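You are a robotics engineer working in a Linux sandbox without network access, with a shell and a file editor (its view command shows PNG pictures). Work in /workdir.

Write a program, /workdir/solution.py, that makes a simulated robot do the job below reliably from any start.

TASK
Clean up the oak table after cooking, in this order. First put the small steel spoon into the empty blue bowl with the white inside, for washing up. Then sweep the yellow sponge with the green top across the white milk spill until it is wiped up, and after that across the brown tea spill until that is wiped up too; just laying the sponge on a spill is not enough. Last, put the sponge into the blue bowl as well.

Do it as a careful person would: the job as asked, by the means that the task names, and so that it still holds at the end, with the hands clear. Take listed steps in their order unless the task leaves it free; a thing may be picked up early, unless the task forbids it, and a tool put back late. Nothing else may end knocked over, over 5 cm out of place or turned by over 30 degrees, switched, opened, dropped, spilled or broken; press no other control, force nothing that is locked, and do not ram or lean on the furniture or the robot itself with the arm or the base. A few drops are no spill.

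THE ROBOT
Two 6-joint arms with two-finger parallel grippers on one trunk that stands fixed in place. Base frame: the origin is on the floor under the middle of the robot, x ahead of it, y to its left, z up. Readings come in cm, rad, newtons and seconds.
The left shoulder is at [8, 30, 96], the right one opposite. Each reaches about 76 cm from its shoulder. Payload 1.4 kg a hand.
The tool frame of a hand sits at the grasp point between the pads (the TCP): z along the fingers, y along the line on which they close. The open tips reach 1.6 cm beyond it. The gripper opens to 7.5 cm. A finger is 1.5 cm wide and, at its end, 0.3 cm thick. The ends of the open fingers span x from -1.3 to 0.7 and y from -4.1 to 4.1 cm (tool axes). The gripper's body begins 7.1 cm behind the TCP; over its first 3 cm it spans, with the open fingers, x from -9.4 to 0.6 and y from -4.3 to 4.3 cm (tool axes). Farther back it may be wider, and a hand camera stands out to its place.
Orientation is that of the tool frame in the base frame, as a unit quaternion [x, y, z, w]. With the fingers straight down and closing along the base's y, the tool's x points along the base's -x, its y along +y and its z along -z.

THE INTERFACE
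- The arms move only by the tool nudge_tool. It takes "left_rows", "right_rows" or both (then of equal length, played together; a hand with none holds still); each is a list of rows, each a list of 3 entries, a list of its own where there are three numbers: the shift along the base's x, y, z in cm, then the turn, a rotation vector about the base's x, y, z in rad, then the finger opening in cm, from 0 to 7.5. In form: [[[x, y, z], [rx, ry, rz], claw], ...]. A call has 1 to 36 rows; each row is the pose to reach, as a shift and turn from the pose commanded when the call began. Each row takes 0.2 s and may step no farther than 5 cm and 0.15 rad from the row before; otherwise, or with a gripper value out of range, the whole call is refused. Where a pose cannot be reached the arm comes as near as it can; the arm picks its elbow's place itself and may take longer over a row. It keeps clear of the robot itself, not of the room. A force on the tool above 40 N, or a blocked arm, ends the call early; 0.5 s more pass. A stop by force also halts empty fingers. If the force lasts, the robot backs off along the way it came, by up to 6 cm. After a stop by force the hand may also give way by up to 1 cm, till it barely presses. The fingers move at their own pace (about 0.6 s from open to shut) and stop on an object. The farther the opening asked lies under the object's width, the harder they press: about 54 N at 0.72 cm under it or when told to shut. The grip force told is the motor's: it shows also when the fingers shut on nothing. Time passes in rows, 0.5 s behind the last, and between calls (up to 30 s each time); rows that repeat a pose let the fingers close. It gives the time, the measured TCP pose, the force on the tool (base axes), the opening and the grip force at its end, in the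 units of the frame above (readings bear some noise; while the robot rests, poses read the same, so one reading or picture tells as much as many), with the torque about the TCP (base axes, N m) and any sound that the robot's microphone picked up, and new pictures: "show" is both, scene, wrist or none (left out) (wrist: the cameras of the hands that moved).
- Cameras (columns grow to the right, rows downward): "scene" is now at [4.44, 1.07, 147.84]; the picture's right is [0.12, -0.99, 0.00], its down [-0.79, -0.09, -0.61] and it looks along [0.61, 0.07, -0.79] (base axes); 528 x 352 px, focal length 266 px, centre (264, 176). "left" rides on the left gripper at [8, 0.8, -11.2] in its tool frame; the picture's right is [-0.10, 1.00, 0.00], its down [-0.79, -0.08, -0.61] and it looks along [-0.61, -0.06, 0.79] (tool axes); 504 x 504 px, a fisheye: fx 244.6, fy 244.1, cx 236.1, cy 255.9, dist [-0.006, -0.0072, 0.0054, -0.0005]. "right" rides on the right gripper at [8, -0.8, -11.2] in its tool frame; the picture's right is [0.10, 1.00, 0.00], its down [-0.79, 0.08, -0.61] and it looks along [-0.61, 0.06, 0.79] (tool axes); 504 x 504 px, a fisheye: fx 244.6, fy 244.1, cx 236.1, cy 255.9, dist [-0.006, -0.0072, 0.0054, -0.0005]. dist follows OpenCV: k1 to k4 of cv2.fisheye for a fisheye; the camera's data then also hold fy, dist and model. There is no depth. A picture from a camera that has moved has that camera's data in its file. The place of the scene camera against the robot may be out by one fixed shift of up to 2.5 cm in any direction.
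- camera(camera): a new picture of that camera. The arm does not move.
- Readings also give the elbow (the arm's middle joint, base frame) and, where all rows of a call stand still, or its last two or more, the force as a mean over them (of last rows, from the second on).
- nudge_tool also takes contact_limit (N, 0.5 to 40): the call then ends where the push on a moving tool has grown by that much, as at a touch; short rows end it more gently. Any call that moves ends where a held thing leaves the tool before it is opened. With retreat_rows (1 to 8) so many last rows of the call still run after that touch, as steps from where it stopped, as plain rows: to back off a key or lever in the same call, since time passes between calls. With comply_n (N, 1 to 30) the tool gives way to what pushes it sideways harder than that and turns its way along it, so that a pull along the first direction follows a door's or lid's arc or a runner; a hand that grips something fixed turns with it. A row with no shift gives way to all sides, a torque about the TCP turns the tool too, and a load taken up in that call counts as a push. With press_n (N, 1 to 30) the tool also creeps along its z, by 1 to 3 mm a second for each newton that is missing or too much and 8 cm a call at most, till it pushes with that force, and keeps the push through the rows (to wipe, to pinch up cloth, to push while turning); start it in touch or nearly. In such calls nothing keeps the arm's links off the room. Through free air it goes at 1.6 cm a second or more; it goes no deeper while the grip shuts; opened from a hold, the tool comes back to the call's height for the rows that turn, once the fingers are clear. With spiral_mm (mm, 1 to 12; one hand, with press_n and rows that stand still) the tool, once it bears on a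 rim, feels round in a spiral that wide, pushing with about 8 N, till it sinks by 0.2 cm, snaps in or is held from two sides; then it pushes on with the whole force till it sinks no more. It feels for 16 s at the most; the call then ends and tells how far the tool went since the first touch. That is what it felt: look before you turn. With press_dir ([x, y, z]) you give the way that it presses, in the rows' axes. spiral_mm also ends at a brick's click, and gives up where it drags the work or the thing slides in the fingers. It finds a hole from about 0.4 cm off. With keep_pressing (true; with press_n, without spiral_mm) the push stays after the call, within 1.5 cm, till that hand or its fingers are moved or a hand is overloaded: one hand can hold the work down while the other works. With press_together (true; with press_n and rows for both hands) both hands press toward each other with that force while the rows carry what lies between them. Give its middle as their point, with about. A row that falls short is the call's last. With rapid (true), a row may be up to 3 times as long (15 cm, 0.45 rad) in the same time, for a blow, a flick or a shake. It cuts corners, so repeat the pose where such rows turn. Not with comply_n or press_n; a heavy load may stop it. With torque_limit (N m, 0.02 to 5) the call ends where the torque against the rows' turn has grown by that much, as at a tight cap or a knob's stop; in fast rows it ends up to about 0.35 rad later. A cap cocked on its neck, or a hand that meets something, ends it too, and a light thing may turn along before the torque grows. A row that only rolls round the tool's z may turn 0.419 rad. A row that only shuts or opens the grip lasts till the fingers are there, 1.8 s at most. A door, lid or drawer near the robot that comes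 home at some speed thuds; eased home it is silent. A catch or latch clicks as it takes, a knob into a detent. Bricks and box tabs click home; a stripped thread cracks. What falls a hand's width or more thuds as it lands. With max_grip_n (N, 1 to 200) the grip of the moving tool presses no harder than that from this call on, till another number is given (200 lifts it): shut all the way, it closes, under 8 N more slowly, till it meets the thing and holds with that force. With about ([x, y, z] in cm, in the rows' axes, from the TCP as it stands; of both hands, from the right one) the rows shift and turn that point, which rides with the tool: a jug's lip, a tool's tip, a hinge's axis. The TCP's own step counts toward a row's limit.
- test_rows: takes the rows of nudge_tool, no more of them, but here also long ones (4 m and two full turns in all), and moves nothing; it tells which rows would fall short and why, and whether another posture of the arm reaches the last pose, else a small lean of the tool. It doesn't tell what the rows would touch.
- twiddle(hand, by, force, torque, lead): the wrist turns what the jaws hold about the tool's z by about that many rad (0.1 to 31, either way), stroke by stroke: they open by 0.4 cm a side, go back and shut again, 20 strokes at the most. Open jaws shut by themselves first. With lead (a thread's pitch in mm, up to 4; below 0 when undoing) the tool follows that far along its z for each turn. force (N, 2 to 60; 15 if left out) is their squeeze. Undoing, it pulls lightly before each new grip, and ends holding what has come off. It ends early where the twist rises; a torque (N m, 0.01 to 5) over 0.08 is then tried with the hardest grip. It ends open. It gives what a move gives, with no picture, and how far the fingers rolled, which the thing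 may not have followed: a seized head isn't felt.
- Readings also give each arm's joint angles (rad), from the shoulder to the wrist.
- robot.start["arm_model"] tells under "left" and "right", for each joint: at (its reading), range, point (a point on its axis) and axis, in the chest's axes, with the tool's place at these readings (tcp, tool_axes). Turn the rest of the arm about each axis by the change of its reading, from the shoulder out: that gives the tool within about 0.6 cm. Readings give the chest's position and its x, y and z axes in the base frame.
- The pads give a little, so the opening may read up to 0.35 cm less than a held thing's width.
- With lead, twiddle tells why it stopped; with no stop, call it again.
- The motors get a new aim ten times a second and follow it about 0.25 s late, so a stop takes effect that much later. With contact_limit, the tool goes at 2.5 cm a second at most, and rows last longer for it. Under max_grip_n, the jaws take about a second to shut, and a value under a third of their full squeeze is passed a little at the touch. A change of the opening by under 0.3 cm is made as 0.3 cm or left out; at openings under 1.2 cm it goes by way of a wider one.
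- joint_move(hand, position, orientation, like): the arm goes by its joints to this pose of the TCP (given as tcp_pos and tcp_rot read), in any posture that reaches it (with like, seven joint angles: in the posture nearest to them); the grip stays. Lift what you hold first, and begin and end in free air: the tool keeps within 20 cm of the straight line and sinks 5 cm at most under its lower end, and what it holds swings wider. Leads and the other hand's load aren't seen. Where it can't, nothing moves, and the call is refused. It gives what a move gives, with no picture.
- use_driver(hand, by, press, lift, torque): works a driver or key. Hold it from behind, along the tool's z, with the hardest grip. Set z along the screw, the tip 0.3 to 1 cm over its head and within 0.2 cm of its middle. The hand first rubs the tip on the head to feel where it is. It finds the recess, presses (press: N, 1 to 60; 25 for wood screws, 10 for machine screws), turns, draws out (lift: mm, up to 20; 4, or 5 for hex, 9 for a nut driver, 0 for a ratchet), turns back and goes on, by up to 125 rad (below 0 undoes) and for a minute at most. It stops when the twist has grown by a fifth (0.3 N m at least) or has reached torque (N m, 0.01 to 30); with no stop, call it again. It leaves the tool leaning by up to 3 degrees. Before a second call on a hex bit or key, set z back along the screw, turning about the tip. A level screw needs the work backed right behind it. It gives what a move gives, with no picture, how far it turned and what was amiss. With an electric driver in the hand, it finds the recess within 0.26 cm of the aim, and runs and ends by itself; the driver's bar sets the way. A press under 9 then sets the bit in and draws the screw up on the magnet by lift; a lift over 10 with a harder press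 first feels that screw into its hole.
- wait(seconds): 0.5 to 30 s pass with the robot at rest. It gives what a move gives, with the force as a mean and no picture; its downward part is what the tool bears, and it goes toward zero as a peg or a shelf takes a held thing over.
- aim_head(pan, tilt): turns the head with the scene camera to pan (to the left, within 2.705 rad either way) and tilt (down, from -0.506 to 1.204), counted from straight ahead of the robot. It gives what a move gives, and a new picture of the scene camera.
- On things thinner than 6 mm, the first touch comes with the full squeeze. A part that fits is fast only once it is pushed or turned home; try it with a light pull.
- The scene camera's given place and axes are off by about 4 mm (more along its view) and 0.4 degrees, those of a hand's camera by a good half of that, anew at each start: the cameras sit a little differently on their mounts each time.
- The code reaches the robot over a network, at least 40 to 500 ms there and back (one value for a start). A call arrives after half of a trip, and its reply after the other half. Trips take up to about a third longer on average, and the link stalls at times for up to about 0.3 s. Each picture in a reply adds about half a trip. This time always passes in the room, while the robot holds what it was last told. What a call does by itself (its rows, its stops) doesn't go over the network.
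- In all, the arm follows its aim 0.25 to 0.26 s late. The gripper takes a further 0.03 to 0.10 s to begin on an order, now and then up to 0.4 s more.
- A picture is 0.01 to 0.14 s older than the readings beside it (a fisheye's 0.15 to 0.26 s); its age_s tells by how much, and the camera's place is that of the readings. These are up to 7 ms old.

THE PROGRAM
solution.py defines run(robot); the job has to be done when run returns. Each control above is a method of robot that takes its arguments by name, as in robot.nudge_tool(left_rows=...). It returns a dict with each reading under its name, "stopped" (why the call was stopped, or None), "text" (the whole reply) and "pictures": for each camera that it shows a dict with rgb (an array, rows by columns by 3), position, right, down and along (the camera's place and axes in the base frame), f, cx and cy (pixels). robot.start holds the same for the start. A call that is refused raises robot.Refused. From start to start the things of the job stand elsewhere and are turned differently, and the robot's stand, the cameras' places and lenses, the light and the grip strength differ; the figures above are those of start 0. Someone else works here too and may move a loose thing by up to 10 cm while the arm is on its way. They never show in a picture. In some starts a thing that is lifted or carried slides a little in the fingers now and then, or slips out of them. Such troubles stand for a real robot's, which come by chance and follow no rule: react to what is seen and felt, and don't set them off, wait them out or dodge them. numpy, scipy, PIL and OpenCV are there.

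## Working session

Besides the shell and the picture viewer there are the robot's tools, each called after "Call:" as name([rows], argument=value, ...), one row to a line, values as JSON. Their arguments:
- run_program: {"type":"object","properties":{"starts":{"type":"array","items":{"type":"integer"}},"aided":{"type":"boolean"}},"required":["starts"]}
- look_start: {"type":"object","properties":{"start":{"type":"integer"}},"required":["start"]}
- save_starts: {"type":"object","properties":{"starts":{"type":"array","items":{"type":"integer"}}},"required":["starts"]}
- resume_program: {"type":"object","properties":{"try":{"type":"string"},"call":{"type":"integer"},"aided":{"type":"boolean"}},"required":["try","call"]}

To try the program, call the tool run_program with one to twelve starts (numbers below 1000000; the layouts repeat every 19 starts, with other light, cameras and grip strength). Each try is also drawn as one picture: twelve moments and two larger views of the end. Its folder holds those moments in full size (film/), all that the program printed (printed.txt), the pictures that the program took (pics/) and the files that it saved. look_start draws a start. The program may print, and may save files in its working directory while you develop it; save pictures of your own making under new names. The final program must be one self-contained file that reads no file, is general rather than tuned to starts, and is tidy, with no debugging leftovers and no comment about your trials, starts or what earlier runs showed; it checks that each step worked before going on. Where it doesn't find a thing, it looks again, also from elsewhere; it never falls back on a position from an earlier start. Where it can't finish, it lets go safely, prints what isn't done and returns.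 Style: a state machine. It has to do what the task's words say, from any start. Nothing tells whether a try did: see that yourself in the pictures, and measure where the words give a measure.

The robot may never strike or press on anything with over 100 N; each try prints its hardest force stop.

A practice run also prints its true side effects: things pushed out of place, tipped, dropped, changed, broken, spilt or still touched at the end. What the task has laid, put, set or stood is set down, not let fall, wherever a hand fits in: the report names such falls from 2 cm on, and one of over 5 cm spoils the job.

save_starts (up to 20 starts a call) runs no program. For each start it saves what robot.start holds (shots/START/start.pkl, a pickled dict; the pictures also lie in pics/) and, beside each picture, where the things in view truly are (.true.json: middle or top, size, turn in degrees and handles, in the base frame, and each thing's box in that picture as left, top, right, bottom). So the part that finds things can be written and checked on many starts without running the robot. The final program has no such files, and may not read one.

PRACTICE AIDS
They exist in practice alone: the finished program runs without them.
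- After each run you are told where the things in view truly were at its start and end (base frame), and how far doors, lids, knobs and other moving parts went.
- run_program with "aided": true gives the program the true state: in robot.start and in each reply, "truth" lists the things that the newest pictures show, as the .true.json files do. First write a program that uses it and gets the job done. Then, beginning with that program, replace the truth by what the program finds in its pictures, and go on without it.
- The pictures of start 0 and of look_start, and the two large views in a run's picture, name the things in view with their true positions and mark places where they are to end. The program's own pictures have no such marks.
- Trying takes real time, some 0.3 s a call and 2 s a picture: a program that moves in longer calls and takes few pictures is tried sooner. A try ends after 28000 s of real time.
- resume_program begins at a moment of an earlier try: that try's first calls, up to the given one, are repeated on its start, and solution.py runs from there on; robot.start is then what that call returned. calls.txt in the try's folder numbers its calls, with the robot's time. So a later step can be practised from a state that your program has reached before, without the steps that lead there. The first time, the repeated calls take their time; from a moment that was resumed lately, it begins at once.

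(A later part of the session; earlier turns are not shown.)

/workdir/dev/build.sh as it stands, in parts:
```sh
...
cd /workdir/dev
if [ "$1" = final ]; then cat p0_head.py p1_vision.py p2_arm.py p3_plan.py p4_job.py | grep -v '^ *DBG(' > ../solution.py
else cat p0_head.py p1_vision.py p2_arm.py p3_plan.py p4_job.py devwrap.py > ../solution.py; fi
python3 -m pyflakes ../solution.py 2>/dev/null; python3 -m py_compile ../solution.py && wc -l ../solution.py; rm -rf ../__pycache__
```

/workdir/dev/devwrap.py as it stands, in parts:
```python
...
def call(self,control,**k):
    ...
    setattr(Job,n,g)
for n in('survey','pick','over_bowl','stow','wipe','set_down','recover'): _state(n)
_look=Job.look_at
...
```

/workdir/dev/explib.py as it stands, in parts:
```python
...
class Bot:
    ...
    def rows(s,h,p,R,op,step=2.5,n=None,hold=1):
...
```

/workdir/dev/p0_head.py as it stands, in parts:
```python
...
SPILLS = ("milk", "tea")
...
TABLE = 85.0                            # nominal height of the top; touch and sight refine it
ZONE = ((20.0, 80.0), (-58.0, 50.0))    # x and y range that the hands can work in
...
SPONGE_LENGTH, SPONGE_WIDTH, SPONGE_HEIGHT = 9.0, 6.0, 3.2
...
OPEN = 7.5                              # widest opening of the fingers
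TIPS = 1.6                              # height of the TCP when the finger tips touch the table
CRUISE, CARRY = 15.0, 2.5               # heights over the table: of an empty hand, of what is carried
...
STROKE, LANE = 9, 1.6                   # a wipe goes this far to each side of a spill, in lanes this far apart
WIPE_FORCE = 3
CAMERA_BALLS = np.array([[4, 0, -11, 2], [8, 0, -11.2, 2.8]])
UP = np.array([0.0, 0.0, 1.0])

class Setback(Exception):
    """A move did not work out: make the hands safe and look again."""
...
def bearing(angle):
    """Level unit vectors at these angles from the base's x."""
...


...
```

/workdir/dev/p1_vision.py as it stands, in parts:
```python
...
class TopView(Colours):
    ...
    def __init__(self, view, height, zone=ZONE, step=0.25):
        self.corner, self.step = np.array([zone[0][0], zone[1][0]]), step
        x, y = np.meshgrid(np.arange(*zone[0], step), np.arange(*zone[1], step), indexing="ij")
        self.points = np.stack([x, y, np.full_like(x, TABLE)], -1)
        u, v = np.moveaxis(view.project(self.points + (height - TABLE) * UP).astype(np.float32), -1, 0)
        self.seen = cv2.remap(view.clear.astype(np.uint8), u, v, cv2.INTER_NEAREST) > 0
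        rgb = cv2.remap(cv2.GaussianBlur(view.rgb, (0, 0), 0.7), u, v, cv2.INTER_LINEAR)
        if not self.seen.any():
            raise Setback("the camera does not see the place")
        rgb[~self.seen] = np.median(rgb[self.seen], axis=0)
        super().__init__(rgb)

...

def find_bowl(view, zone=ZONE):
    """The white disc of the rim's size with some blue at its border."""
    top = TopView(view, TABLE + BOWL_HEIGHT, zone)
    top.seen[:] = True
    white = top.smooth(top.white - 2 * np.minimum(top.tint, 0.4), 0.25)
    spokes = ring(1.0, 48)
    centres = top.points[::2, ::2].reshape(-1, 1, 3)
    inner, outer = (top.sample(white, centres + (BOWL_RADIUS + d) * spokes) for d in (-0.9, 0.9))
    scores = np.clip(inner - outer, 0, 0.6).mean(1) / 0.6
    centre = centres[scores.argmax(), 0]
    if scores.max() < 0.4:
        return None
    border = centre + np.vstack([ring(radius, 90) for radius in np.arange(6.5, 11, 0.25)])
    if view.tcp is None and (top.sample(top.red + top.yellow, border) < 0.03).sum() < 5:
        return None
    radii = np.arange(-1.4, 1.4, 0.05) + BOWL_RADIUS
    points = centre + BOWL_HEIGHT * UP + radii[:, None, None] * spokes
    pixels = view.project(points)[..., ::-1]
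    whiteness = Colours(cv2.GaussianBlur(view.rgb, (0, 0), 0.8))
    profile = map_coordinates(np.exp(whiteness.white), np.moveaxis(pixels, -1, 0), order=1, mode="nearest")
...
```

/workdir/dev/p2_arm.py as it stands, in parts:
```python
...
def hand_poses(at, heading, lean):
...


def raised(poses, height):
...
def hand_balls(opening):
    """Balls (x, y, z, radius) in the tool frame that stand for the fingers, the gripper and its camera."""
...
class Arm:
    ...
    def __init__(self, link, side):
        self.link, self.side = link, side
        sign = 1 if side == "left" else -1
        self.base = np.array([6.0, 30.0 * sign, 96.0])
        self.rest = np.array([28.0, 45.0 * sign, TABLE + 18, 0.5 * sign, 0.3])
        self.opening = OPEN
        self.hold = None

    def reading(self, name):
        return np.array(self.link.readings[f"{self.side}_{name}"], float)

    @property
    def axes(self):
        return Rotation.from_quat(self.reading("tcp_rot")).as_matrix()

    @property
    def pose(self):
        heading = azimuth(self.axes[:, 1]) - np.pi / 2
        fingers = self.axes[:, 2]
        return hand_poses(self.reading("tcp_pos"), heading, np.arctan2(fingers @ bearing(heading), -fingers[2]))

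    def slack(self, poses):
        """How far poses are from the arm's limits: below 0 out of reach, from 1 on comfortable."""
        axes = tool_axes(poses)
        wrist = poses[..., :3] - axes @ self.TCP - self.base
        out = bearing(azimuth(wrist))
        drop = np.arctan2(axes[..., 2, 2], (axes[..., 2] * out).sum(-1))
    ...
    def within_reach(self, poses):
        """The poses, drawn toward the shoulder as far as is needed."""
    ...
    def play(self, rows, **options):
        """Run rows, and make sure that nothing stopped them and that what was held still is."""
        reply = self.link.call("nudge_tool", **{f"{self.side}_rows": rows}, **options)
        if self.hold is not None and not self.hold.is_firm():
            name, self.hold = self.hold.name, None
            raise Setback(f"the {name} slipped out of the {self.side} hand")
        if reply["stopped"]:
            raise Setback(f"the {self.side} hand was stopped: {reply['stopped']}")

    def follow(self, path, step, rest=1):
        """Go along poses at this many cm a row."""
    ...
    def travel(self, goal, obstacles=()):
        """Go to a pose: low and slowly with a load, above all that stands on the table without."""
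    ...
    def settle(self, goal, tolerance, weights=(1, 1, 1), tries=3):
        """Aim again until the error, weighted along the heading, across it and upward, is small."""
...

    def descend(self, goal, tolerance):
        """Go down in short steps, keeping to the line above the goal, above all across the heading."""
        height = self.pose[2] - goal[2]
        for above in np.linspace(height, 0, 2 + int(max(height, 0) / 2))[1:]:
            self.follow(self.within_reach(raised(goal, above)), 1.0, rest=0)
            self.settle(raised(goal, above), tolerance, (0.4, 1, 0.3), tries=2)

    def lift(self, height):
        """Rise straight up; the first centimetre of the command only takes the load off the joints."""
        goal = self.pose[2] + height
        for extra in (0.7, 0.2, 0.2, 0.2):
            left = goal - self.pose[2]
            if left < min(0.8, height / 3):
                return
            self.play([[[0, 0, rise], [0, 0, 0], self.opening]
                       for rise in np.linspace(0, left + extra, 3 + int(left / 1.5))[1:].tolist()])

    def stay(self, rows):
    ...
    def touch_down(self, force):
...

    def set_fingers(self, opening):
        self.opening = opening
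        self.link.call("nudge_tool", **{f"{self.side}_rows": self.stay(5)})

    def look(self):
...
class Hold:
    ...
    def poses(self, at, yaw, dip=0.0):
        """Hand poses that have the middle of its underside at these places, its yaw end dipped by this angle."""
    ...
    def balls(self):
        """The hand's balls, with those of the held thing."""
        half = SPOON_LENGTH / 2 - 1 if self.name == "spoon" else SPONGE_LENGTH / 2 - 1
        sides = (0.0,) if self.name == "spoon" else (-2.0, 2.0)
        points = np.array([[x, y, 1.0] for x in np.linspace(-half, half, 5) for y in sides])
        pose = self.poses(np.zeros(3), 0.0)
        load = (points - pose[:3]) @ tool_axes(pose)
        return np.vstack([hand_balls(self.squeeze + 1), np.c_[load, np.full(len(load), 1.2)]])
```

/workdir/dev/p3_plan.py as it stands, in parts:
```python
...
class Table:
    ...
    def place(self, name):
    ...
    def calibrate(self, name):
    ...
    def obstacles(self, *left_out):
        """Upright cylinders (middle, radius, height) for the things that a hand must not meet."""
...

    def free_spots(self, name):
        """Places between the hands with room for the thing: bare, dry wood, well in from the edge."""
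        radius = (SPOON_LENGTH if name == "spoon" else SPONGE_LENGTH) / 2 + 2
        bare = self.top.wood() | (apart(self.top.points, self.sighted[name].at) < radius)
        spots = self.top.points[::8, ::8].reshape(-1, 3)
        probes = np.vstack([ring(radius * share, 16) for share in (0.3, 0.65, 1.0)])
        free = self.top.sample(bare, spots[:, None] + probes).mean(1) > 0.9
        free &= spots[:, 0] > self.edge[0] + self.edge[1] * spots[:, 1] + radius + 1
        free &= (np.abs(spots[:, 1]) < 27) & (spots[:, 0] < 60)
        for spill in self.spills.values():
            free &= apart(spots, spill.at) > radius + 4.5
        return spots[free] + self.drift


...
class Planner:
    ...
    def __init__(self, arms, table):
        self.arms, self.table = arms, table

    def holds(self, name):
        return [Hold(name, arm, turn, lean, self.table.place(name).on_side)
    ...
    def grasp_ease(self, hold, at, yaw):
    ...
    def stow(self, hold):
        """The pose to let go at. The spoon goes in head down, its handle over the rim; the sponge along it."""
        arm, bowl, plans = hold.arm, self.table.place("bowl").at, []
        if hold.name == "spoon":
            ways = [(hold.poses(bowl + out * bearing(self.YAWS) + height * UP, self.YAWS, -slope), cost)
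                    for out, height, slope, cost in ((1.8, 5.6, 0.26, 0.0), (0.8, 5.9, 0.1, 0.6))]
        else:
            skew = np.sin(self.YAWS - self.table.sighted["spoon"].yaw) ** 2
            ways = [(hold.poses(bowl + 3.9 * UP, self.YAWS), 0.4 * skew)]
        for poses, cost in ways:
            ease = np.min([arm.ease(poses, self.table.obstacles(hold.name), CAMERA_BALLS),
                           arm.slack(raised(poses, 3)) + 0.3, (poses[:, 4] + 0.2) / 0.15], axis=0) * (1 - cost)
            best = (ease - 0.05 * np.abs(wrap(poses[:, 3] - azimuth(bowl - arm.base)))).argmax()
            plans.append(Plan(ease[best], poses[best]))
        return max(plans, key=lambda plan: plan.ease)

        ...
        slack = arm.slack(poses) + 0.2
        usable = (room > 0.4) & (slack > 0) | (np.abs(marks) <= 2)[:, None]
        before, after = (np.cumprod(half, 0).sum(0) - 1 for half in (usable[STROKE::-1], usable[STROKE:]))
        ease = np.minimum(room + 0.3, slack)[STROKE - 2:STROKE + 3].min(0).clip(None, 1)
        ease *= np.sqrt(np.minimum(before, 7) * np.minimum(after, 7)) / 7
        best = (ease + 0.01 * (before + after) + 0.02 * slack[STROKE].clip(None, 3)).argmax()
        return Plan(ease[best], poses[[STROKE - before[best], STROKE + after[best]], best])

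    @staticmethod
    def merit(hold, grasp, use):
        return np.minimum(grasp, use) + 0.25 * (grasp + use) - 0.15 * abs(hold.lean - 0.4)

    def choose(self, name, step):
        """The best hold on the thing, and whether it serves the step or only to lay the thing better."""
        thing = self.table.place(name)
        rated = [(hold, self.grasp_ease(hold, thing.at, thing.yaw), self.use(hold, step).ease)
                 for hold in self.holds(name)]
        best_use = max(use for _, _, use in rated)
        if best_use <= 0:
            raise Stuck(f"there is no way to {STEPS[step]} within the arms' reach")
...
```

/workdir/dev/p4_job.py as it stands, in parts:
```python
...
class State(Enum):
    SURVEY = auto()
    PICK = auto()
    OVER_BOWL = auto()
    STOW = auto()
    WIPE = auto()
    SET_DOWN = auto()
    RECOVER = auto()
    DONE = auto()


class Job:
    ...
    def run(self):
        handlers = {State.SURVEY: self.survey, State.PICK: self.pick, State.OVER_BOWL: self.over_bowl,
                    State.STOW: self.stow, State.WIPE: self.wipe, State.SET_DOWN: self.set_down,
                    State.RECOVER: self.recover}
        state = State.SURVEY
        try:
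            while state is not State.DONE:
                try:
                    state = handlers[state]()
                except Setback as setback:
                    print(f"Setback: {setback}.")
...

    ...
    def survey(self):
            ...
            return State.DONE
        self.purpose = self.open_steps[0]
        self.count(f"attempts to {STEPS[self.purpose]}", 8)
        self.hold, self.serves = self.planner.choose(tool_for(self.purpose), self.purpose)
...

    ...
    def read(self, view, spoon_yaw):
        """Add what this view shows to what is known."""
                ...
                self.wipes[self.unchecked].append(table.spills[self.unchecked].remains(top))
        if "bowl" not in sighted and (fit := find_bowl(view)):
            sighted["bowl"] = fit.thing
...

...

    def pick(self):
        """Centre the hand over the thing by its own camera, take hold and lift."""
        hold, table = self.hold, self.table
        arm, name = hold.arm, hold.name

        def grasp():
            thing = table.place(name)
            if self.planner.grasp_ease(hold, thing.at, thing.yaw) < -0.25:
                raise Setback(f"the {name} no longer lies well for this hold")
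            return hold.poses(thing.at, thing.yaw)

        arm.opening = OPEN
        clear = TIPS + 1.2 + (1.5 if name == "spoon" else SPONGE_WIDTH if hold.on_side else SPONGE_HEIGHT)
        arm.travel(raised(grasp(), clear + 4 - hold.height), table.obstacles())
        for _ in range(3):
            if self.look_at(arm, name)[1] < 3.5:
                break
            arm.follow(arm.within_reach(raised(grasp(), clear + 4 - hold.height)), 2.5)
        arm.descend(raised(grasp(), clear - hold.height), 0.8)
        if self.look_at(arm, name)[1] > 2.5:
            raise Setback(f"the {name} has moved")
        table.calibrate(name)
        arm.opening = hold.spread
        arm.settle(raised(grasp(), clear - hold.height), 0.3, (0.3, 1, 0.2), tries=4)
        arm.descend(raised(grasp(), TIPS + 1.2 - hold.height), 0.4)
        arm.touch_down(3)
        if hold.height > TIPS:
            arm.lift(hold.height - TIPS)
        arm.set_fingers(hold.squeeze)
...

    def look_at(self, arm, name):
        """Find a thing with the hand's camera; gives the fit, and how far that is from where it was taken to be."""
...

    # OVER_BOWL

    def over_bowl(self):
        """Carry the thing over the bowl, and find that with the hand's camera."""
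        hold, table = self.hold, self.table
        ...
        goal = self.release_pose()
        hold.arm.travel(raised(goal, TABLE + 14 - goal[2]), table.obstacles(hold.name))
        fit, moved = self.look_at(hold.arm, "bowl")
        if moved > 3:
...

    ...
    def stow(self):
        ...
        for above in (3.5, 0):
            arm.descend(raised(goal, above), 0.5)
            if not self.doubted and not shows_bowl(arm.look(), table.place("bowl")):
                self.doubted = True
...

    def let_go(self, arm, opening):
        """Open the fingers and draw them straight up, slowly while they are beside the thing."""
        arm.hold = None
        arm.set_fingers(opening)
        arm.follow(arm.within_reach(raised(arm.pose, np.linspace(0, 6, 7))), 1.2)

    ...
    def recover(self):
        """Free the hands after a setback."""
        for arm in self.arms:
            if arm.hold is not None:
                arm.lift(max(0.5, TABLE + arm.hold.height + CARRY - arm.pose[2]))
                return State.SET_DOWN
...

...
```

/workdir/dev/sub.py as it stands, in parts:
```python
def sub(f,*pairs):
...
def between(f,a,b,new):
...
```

View /tmp/a.png

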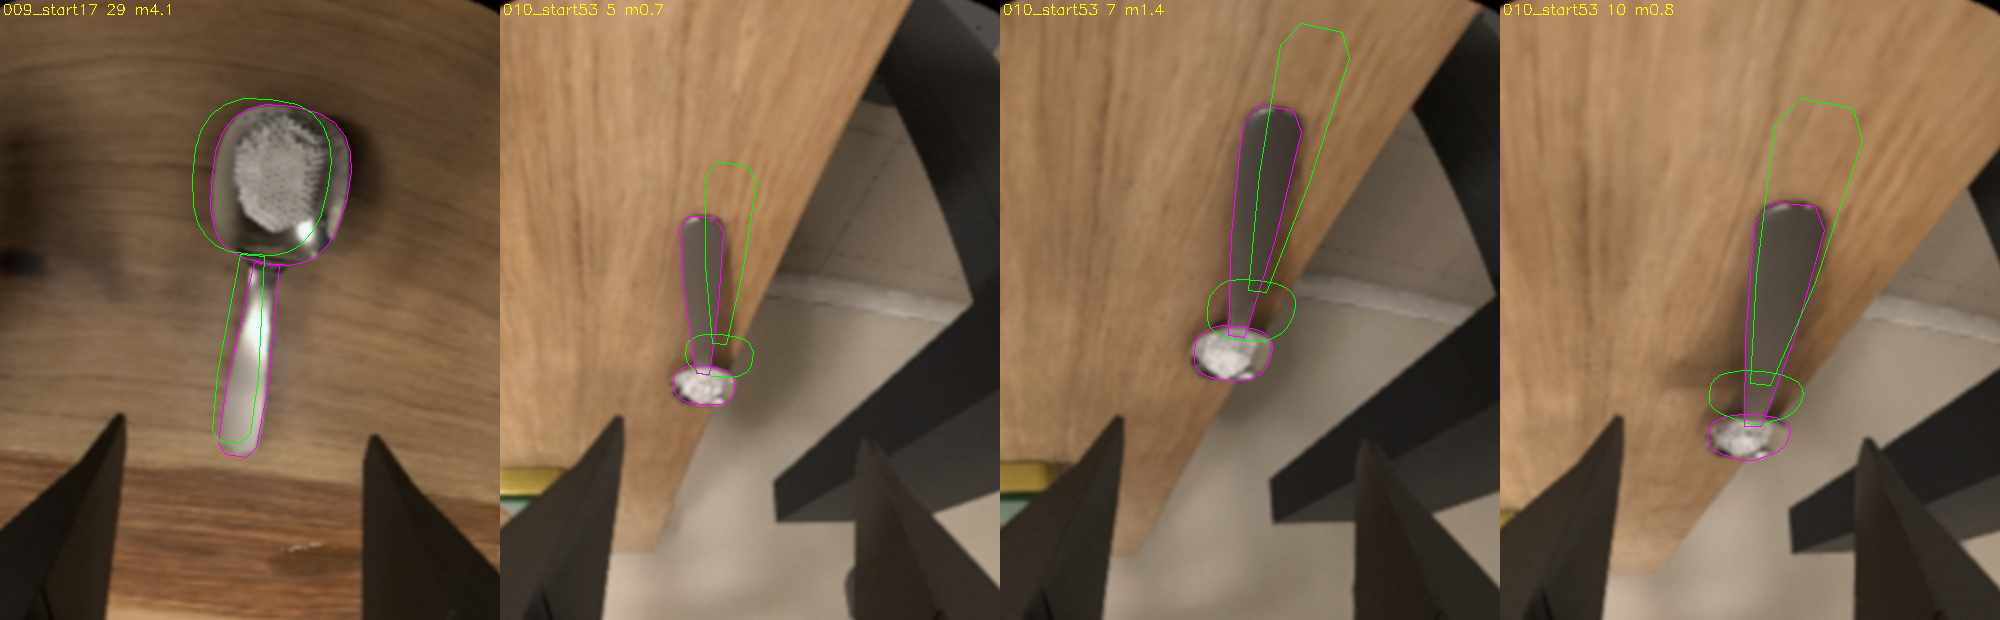

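```bash
cd /workdir/dev; cat > /tmp/e.py <<'E'
exec(open('sub.py').read())
sub('p0_head.py',("WIPE_FORCE = 3\n","WIPE_FORCE = 3\nGENTLE_GRIP, SPONGE_GRIP, FULL_GRIP = 3, 8, 200\n"))
sub('p1_vision.py',
("""        if not self.seen.any():
            raise Setback("the camera does not see the place")
        rgb[~self.seen] = np.median(rgb[self.seen], axis=0)
""","""        rgb[~self.seen] = np.median(rgb[self.seen], axis=0) if self.seen.any() else 0
"""),
("def find_bowl(view, zone=ZONE):","def find_bowl(view, zone=ZONE, least=0.4):"),
("    if scores.max() < 0.4:\n","    if scores.max() < least:\n"),
("    top.seen[:] = True\n",""))
sub('p2_arm.py',
("        self.hold = None\n\n    def reading","        self.hold = None\n        self.climb = 0.0            # the sum of all rises that were asked for\n\n    def reading"),
("""        reply = self.link.call("nudge_tool", **{f"{self.side}_rows": rows}, **options)
""","""        reply = self.link.call("nudge_tool", **{f"{self.side}_rows": rows}, **options)
        self.climb += rows[-1][0][2]
"""),
("""    def set_fingers(self, opening):
        self.opening = opening
        self.link.call("nudge_tool", **{f"{self.side}_rows": self.stay(5)})
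""","""    def set_fingers(self, opening, force=FULL_GRIP):
        self.opening = opening
        self.link.call("nudge_tool", **{f"{self.side}_rows": self.stay(5 if force == FULL_GRIP else 12)}, max_grip_n=force)

    def keep_off_brink(self, outward):
        \"\"\"Roll and shift the hand a little, so that the finger on this side cannot hook under the table's edge.\"\"\"
        ahead, across = bearing(self.pose[3]), bearing(self.pose[3] + np.pi / 2)
        side = np.clip(1.5 * outward @ across, -1, 1)
        self.play([[(-0.7 * side * share * across).tolist(), (0.15 * side * share * ahead).tolist(), self.opening]
                   for share in (0.5, 1, 1)])
"""),
("""    @property
    def squeeze(self):
        \"\"\"The opening that is asked for to hold it.\"\"\"
        return 0.0 if self.name == "spoon" else 2.0 if self.on_side else 4.2

    def is_firm(self):
        return self.arm.reading("opening") > 0.3 and self.arm.reading("finger_force") > 1.5
""","""    @property
    def width(self):
        \"\"\"The opening while it is held.\"\"\"
        return 1.2 if self.name == "spoon" else 2.0 if self.on_side else 4.2

    def is_firm(self):
        return self.arm.reading("opening") > (0.05 if self.name == "spoon" else 0.25 * self.width)
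"""),
("hand_balls(self.squeeze + 1)","hand_balls(self.width + 1)"))
between('p2_arm.py','    def descend','    def lift','''    def descend(self, goal, tolerance):
        """Go down in short steps, keeping to the line above the goal; tells whether the way was free."""
        height, lag = self.pose[2] - goal[2], self.pose[2] - self.climb
        for above in np.linspace(height, 0, 2 + int(max(height, 0) / 2))[1:]:
            self.follow(self.within_reach(raised(goal, above)), 1.0, rest=0)
            self.settle(raised(goal, above), tolerance, (0.4, 1, 0), tries=2)
            if self.pose[2] - self.climb > lag + 2.5:
                return False
        return True

''')
sub('p3_plan.py',
("((1.8, 5.6, 0.26, 0.0), (0.8, 5.9, 0.1, 0.6))","((2.2 - 0.4 * np.cos(hold.turn), 5.6, 0.26, 0.0), (1.6, 6.0, 0.15, 0.6))"),
("""    def free_spots""","""    def inside_edge(self, points):
        \"\"\"How far points, as the scene camera has them, lie in from the table's front edge.\"\"\"
        return points[..., 0] - self.edge[0] - self.edge[1] * points[..., 1]

    def free_spots"""),
("spots[:, 0] > self.edge[0] + self.edge[1] * spots[:, 1] + radius + 1","self.inside_edge(spots) > radius + 1"),
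("""        self.arms, self.table = arms, table
""","""        self.arms, self.table = arms, table
        self.failed = []            # holds that did not work out on the present step
"""),
("""    @staticmethod
    def merit(hold, grasp, use):
        return np.minimum(grasp, use) + 0.25 * (grasp + use) - 0.15 * abs(hold.lean - 0.4)
""","""    def merit(self, hold, grasp, use):
        failures = sum(other.arm is hold.arm and other.turn == hold.turn and abs(other.lean - hold.lean) < 0.15
                       for other in self.failed)
        return np.minimum(grasp, use) + 0.25 * (grasp + use) - 0.15 * abs(hold.lean - 0.4) - 0.15 * failures ** 2
"""))
between('p4_job.py','    # PICK\n','    def look_at','''    # PICK

    def pick(self):
        """Centre the open hand just above the thing, by its own camera."""
        hold, arm = self.hold, self.hold.arm
        clear = TIPS + 1.2 + (1.5 if hold.name == "spoon" else SPONGE_WIDTH if hold.on_side else SPONGE_HEIGHT)
        arm.opening = OPEN
        arm.travel(self.grasp_pose(clear + 4), self.table.obstacles())
        for _ in range(3):
            if self.look_at(arm, hold.name)[1] < 3.5:
                break
            arm.follow(arm.within_reach(self.grasp_pose(clear + 4)), 2.5)
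        arm.descend(self.grasp_pose(clear), 0.8)
        if self.look_at(arm, hold.name)[1] > 2.5:
            raise Setback(f"the {hold.name} has moved")
        self.table.calibrate(hold.name)
        arm.opening = hold.spread
        arm.settle(self.grasp_pose(clear), 0.3, (0.3, 1, 0.2), tries=4)
        return State.GRIP

    def grasp_pose(self, height):
        """The pose to take hold at, with the TCP this high over the table."""
        hold, thing = self.hold, self.table.place(self.hold.name)
        if self.planner.grasp_ease(hold, thing.at, thing.yaw) < -0.25:
            raise Setback(f"the {hold.name} no longer lies well for this hold")
        return raised(hold.poses(thing.at, thing.yaw), height - hold.height)

''')
sub('p4_job.py',
("    # OVER_BOWL\n",'''    # GRIP

    def grip(self):
        """Feel for the table, close the fingers and lift. They close gently on the spoon, which holds salt."""
        hold, arm, table = self.hold, self.hold.arm, self.table
        goal = self.grasp_pose(TIPS + 1.2)
        if not arm.descend(goal, 0.4):
            raise Setback(f"the {arm.side} hand met something beside the {hold.name}")
        if hold.name == "spoon":
            if table.inside_edge(table.sighted["spoon"].at + goal[:3] - table.place("spoon").at) < 5:
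                arm.keep_off_brink(np.array([-1, table.edge[1], 0]))
                arm.touch_down(3)
                arm.set_fingers(2.3, GENTLE_GRIP)
            arm.touch_down(3)
            arm.set_fingers(0.0, GENTLE_GRIP)
            arm.set_fingers(0.0)
        else:
            arm.touch_down(3)
            arm.lift(hold.height - TIPS)
            arm.set_fingers(0.0, SPONGE_GRIP)
        if not hold.is_firm():
            arm.lift(1.5)
            raise Setback(f"the {arm.side} hand missed the {hold.name}")
        arm.hold = hold
        arm.lift(CARRY)
        if not self.serves:
            return State.SET_DOWN
        return State.WIPE if self.purpose in SPILLS else State.OVER_BOWL

    # OVER_BOWL
'''),
("    OVER_BOWL = auto()\n","    GRIP = auto()\n    OVER_BOWL = auto()\n"),
("""State.PICK: self.pick, State.OVER_BOWL: self.over_bowl,
                    State.STOW: self.stow, State.WIPE: self.wipe, State.SET_DOWN: self.set_down,
                    State.RECOVER: self.recover}""","""State.PICK: self.pick, State.GRIP: self.grip,
                    State.OVER_BOWL: self.over_bowl, State.STOW: self.stow, State.WIPE: self.wipe,
                    State.SET_DOWN: self.set_down, State.RECOVER: self.recover}"""),
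("""        hold.arm.travel(raised(goal, TABLE + 14 - goal[2]), table.obstacles(hold.name))
""","""        above = raised(goal, TABLE + 14 - goal[2])
        hold.arm.travel(hand_poses(above[:3], above[3], hold.lean), table.obstacles(hold.name))
        if hold.name == "spoon":
            hold.arm.follow(hold.arm.within_reach(above), 1.0)
"""),
("Carry the thing over the bowl, and","Carry the thing level to above the bowl, and"),
("""            arm.descend(raised(goal, above), 0.5)
""","""            if not arm.descend(raised(goal, above), 0.5) and arm.pose[2] > goal[2] + 3.5:
                raise Setback(f"the {hold.name} met something on its way into the bowl")
"""),
("""        arm.set_fingers(opening)
        arm.follow""","""        for _ in range(3):
            arm.set_fingers(opening)
            if arm.reading("opening") > opening - 0.7:
                break
            arm.set_fingers(max(0.0, float(arm.reading("opening")) - 1))
            arm.lift(2)
        arm.follow"""),
('''"""Open the fingers and draw them straight up, slowly while they are beside the thing."""''','''"""Open the fingers, higher up if they jam, and draw them slowly straight up."""'''),
("find_bowl(view)):","find_bowl(view, ZONE, 0.6)):"),
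("""        self.purpose = self.open_steps[0]
""","""        if self.purpose != self.open_steps[0]:
            self.planner.failed.clear()
        self.purpose = self.open_steps[0]
"""),
("""        \"\"\"Free the hands after a setback.\"\"\"
""","""        \"\"\"Free the hands after a setback.\"\"\"
        if self.hold is not None:
            self.planner.failed.append(self.hold)
"""))
sub('devwrap.py',("'pick','over_bowl'","'pick','grip','over_bowl'"))
E
python3 /tmp/e.py; ./build.sh
```

```text
1293 ../solution.py
```

Call:
run_program(starts=[51,53,43,47,52,44], aided=true)

```text
start 51: the program ran to its end; ended at 273 s after 149 calls; force stops 0; side effects: none; picture: runs/016_start51/film.png
truly, at the start (base frame, cm): steel spice spoon middle [34.5, -15.1, 85.6], turned -100.0 degrees; cereal bowl middle [52.2, -23.3, 88.4], turned 54.0 degrees; sponge middle [41.6, 13.4, 86.6]; salt cup middle [65.6, 45.2, 86.8], turned -90.0 degrees; red chilli powder cup middle [69.0, 38.3, 86.8], turned -90.0 degrees; round steel masala box middle [71.1, 44.3, 86.7], turned -90.0 degrees; turmeric cup middle [69.8, 51.1, 86.8], turned -90.0 degrees; coriander powder cup middle [75.7, 39.6, 86.8], turned -90.0 degrees; dry mango powder cup middle [75.6, 47.0, 86.8], turned -90.0 degrees; wooden tikki presser middle [68.0, -43.5, 90.8], turned -90.0 degrees; long dried red chilli middle [73.9, -21.5, 85.5], turned -90.0 degrees
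truly, at the end (base frame, cm): steel spice spoon middle [49.5, -24.0, 89.6], turned -168.0 degrees; cereal bowl middle [52.2, -23.3, 88.4], turned 54.0 degrees; sponge middle [52.7, -23.3, 90.4]; salt cup middle [65.6, 45.2, 86.8], turned -90.0 degrees; wooden tikki presser middle [68.0, -43.5, 90.8], turned -90.0 degrees
[c149] All is done.

start 53: the program ran to its end; ended at 393 s after 171 calls; force stops 15, the hardest at 40 N; side effects: none; picture: runs/016_start53/film.png
truly, at the start (base frame, cm): steel spice spoon middle [34.2, -5.9, 85.6], turned -81.0 degrees; cereal bowl middle [59.9, -25.7, 88.4], turned 93.0 degrees; sponge middle [45.7, 21.2, 86.6]; salt cup middle [65.6, 40.2, 86.8], turned -90.0 degrees; red chilli powder cup middle [69.0, 33.3, 86.8], turned -90.0 degrees; round steel masala box middle [71.1, 39.3, 86.7], turned -90.0 degrees; wooden tikki presser middle [68.0, -48.5, 90.8], turned -90.0 degrees; long dried red chilli middle [73.9, -26.5, 85.5], turned -90.0 degrees; turmeric cup middle [69.8, 46.1, 86.8], turned -90.0 degrees; coriander powder cup middle [75.7, 34.6, 86.8], turned -90.0 degrees; dry mango powder cup middle [75.6, 42.0, 86.8], turned -90.0 degrees
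truly, at the end (base frame, cm): steel spice spoon middle [58.7, -23.7, 90.8], turned 131.0 degrees; cereal bowl middle [60.3, -29.8, 88.4], turned 78.0 degrees; sponge middle [59.8, -30.0, 89.1]; salt cup middle [65.6, 40.2, 86.8], turned -90.0 degrees; wooden tikki presser middle [68.0, -48.5, 90.8], turned -90.0 degrees
truly, parts that move: hob's higher key slides from 0 (shut) to 2 (open) mm: -0 at the start, -0 to -0 on the way, -0 at the end
ght hand): the force on the tool passed its limit at 40 N (the readings are from after the stop); the commanded pose is now the measured one.
[c156] Setback: the right hand was stopped: stopped in row 2 (right hand): the force on the tool passed its limit at 40 N (the readings are from after the stop); the commanded pose is now the measured one.
[c157] Setback: the right hand was stopped: stopped in row 2 (right hand): the force on the tool passed its limit at 40 N (the readings are from after the stop); the commanded pose is now the measured one.
[c158] Setback: the right hand was stopped: stopped in row 2 (right hand): the force on the tool passed its limit at 40 N (the readings are from after the stop); the commanded pose is now the measured one.
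[c159] Setback: the right hand was stopped: stopped in row 2 (right hand): the force on the tool passed its limit at 40 N (the readings are from after the stop); the commanded pose is now the measured one.
[c160] Setback: the right hand was stopped: stopped in row 2 (right hand): the force on the tool passed its limit at 40 N (the readings are from after the stop); the commanded pose is now the measured one.
[c161] Setback: the right hand was stopped: stopped in row 2 (right hand): the force on the tool passed its limit at 40 N (the readings are from after the stop); the commanded pose is now the measured one.
[c162] Setback: the right hand was stopped: stopped in row 2 (right hand): the force on the tool passed its limit at 40 N (the readings are from after the stop); the commanded pose is now the measured one.
[c163] Setback: the right hand was stopped: stopped in row 2 (right hand): the force on the tool passed its limit at 40 N (the readings are from after the stop); the commanded pose is now the measured one.
[c164] Setback: the right hand was stopped: stopped in row 2 (right hand): the force on the tool passed its limit at 40 N (the readings are from after the stop); the commanded pose is now the measured one.
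[c165] Setback: the right hand was stopped: stopped in row 2 (right hand): the force on the tool passed its limit at 40 N (the readings are from after the stop); the commanded pose is now the measured one.
[c166] Setback: the right hand was stopped: stopped in row 2 (right hand): the force on the tool passed its limit at 40 N (the readings are from after the stop); the commanded pose is now the measured one.
[c171] Stopped, since there were too many setbacks. Not done: put the sponge into the bowl.

start 43: the program ran to its end; ended at 280 s after 151 calls; force stops 0; side effects: none; picture: runs/016_start43/film.png
truly, at the start (base frame, cm): steel spice spoon middle [44.3, -17.2, 85.6], turned 145.0 degrees; cereal bowl middle [58.0, -35.8, 88.4], turned -55.0 degrees; sponge middle [40.1, 5.9, 86.6]; salt cup middle [65.6, 35.2, 86.8], turned -90.0 degrees; red chilli powder cup middle [69.0, 28.3, 86.8], turned -90.0 degrees; round steel masala box middle [71.1, 34.3, 86.7], turned -90.0 degrees; turmeric cup middle [69.8, 41.1, 86.8], turned -90.0 degrees; long dried red chilli middle [73.9, -31.5, 85.5], turned -90.0 degrees; coriander powder cup middle [75.7, 29.6, 86.8], turned -90.0 degrees; dry mango powder cup middle [75.6, 37.0, 86.8], turned -90.0 degrees; wooden tikki presser middle [68.0, -53.5, 90.8], turned -90.0 degrees
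truly, at the end (base frame, cm): steel spice spoon middle [55.3, -35.6, 89.5], turned 178.0 degrees; cereal bowl middle [58.0, -35.8, 88.4], turned -55.0 degrees; sponge middle [58.6, -35.8, 90.5]; salt cup middle [65.6, 35.2, 86.8], turned -90.0 degrees; wooden tikki presser middle [68.0, -53.5, 90.8], turned -90.0 degrees
[c151] All is done.

start 47: the program ran to its end; ended at 285 s after 153 calls; force stops 0; side effects: none; picture: runs/016_start47/film.png
truly, at the start (base frame, cm): steel spice spoon middle [34.1, -3.1, 85.6], turned -117.0 degrees; cereal bowl middle [52.0, -23.8, 88.4], turned 175.0 degrees; sponge middle [31.8, 11.8, 86.6]; red chilli powder cup middle [64.0, 38.3, 86.8], turned -90.0 degrees; salt cup middle [60.6, 45.2, 86.8], turned -90.0 degrees; round steel masala box middle [66.1, 44.3, 86.7], turned -90.0 degrees; coriander powder cup middle [70.7, 39.6, 86.8], turned -90.0 degrees; turmeric cup middle [64.8, 51.1, 86.8], turned -90.0 degrees; wooden tikki presser middle [63.0, -43.5, 90.8], turned -90.0 degrees; dry mango powder cup middle [70.6, 47.0, 86.8], turned -90.0 degrees; long dried red chilli middle [68.9, -21.5, 85.5], turned -90.0 degrees; boiled plump grey arbi middle [74.7, 8.4, 86.7]; boiled round knobbed arbi middle [77.5, 9.2, 88.4]; leaf-shaped steel bowl middle [78.0, 9.8, 87.6], turned -90.0 degrees; boiled oval cream arbi middle [80.3, 13.4, 87.1]; boiled long tapered arbi middle [79.6, 11.0, 86.5]
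truly, at the end (base frame, cm): steel spice spoon middle [48.8, -24.7, 89.7], turned -167.0 degrees; cereal bowl middle [52.0, -23.8, 88.4], turned 175.0 degrees; sponge middle [52.6, -23.6, 90.4]; salt cup middle [60.6, 45.2, 86.8], turned -90.0 degrees; wooden tikki presser middle [63.0, -43.5, 90.8], turned -90.0 degrees; red chilli powder cup middle [64.0, 38.3, 86.8], turned -90.0 degrees; turmeric cup middle [64.8, 51.1, 86.8], turned -90.0 degrees; round steel masala box middle [66.1, 44.3, 86.7], turned -90.0 degrees
truly, parts that move: hob's higher key slides from 0 (shut) to 2 (open) mm: -0 at the start, -0 to -0 on the way, -0 at the end
[c16] Setback: the spoon slipped out of the right hand.
[c153] All is done.

start 52: the program ran to its end; ended at 283 s after 140 calls; force stops 0; side effects: none; picture: runs/016_start52/film.png
truly, at the start (base frame, cm): steel spice spoon middle [38.2, -5.5, 85.6], turned -146.0 degrees; cereal bowl middle [51.7, -32.5, 88.4], turned 101.0 degrees; sponge middle [39.6, 17.0, 86.6]; salt cup middle [60.6, 40.2, 86.8], turned -90.0 degrees; red chilli powder cup middle [64.0, 33.3, 86.8], turned -90.0 degrees; round steel masala box middle [66.1, 39.3, 86.7], turned -90.0 degrees; turmeric cup middle [64.8, 46.1, 86.8], turned -90.0 degrees; coriander powder cup middle [70.7, 34.6, 86.8], turned -90.0 degrees; dry mango powder cup middle [70.6, 42.0, 86.8], turned -90.0 degrees; wooden tikki presser middle [63.0, -48.5, 90.8], turned -90.0 degrees; long dried red chilli middle [68.9, -26.5, 85.5], turned -90.0 degrees; boiled plump grey arbi middle [74.7, 3.4, 86.7]; hob's higher key middle [75.0, 57.5, 90.8], slid to -0.0 (shut 0.0, open 0.2)
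truly, at the end (base frame, cm): steel spice spoon middle [48.3, -32.4, 89.7], turned 178.0 degrees; cereal bowl middle [51.7, -32.5, 88.4], turned 101.0 degrees; sponge middle [52.4, -32.6, 90.5]; salt cup middle [60.6, 40.2, 86.8], turned -90.0 degrees; wooden tikki presser middle [63.0, -48.5, 90.8], turned -90.0 degrees; turmeric cup middle [64.8, 46.1, 86.8], turned -90.0 degrees; red chilli powder cup middle [64.0, 33.3, 86.8], turned -90.0 degrees; round steel masala box middle [66.1, 39.3, 86.7], turned -90.0 degrees
truly, parts that move: hob's higher key slides from 0 (shut) to 2 (open) mm: -0 at the start, -0 to -0 on the way, -0 at the end
[c140] All is done.

start 44: the program ran to its end; ended at 401 s after 199 calls; force stops 0; side effects: none; picture: runs/016_start44/film.png
truly, at the start (base frame, cm): steel spice spoon middle [39.1, -7.1, 85.6], turned -85.0 degrees; cereal bowl middle [55.9, -34.7, 88.4], turned -158.0 degrees; sponge middle [50.7, 5.2, 86.6]; salt cup middle [70.6, 40.2, 86.8], turned -90.0 degrees; red chilli powder cup middle [74.0, 33.3, 86.8], turned -90.0 degrees; wooden tikki presser middle [73.0, -48.5, 90.8], turned -90.0 degrees; round steel masala box middle [76.1, 39.3, 86.7], turned -90.0 degrees; long dried red chilli middle [78.9, -26.5, 85.5], turned -90.0 degrees; turmeric cup middle [74.8, 46.1, 86.8], turned -90.0 degrees; coriander powder cup middle [80.7, 34.6, 86.8], turned -90.0 degrees; dry mango powder cup middle [80.6, 42.0, 86.8], turned -90.0 degrees
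truly, at the end (base frame, cm): steel spice spoon middle [53.2, -34.2, 89.5], turned 171.0 degrees; cereal bowl middle [55.9, -34.7, 88.4], turned -158.0 degrees; sponge middle [56.7, -34.6, 90.6]
[c199] All is done.
```

```bash
cd /workdir; ls; ls dev; ls runs | tail -30; wc -l dev/p*.py dev/devwrap.py
```

```text
dev
pics
runs
shots
solution.py
start0
build.sh
common.py
devwrap.py
ds.py
ends.py
ev.py
exp1.py
exp2.py
exp3.py
exp4.py
exp5.py
explib.py
kin.py
lib.py
mkexp.sh
mont.py
p0_head.py
p1_vision.py
p2_arm.py
p3_plan.py
p4_job.py
pics.py
sp.py
spv.py
sub.py
t1.py
t10.py
t11.py
t12.py
t13.py
t14.py
t15.py
t16.py
t17.py
t18.py
t19.py
t2.py
t3.py
t4.py
t5.py
t6.py
t7.py
t8.py
t9.py
th.py
tp.py
tv.py
x1.py
006_start30
006_start31
007_start1
008_start1
009_start0
009_start17
009_start7
010_start40
010_start41
010_start42
010_start43
010_start44
010_start47
010_start48
010_start49
010_start50
010_start51
010_start52
010_start53
011_start51
012_start49
013_start43
014_start49
015_start43
016_start43
016_start44
016_start47
016_start51
016_start52
016_start53
  112 dev/p0_head.py
  382 dev/p1_vision.py
  259 dev/p2_arm.py
  165 dev/p3_plan.py
  326 dev/p4_job.py
   14 dev/pics.py
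   49 dev/devwrap.py
 1307 total
```

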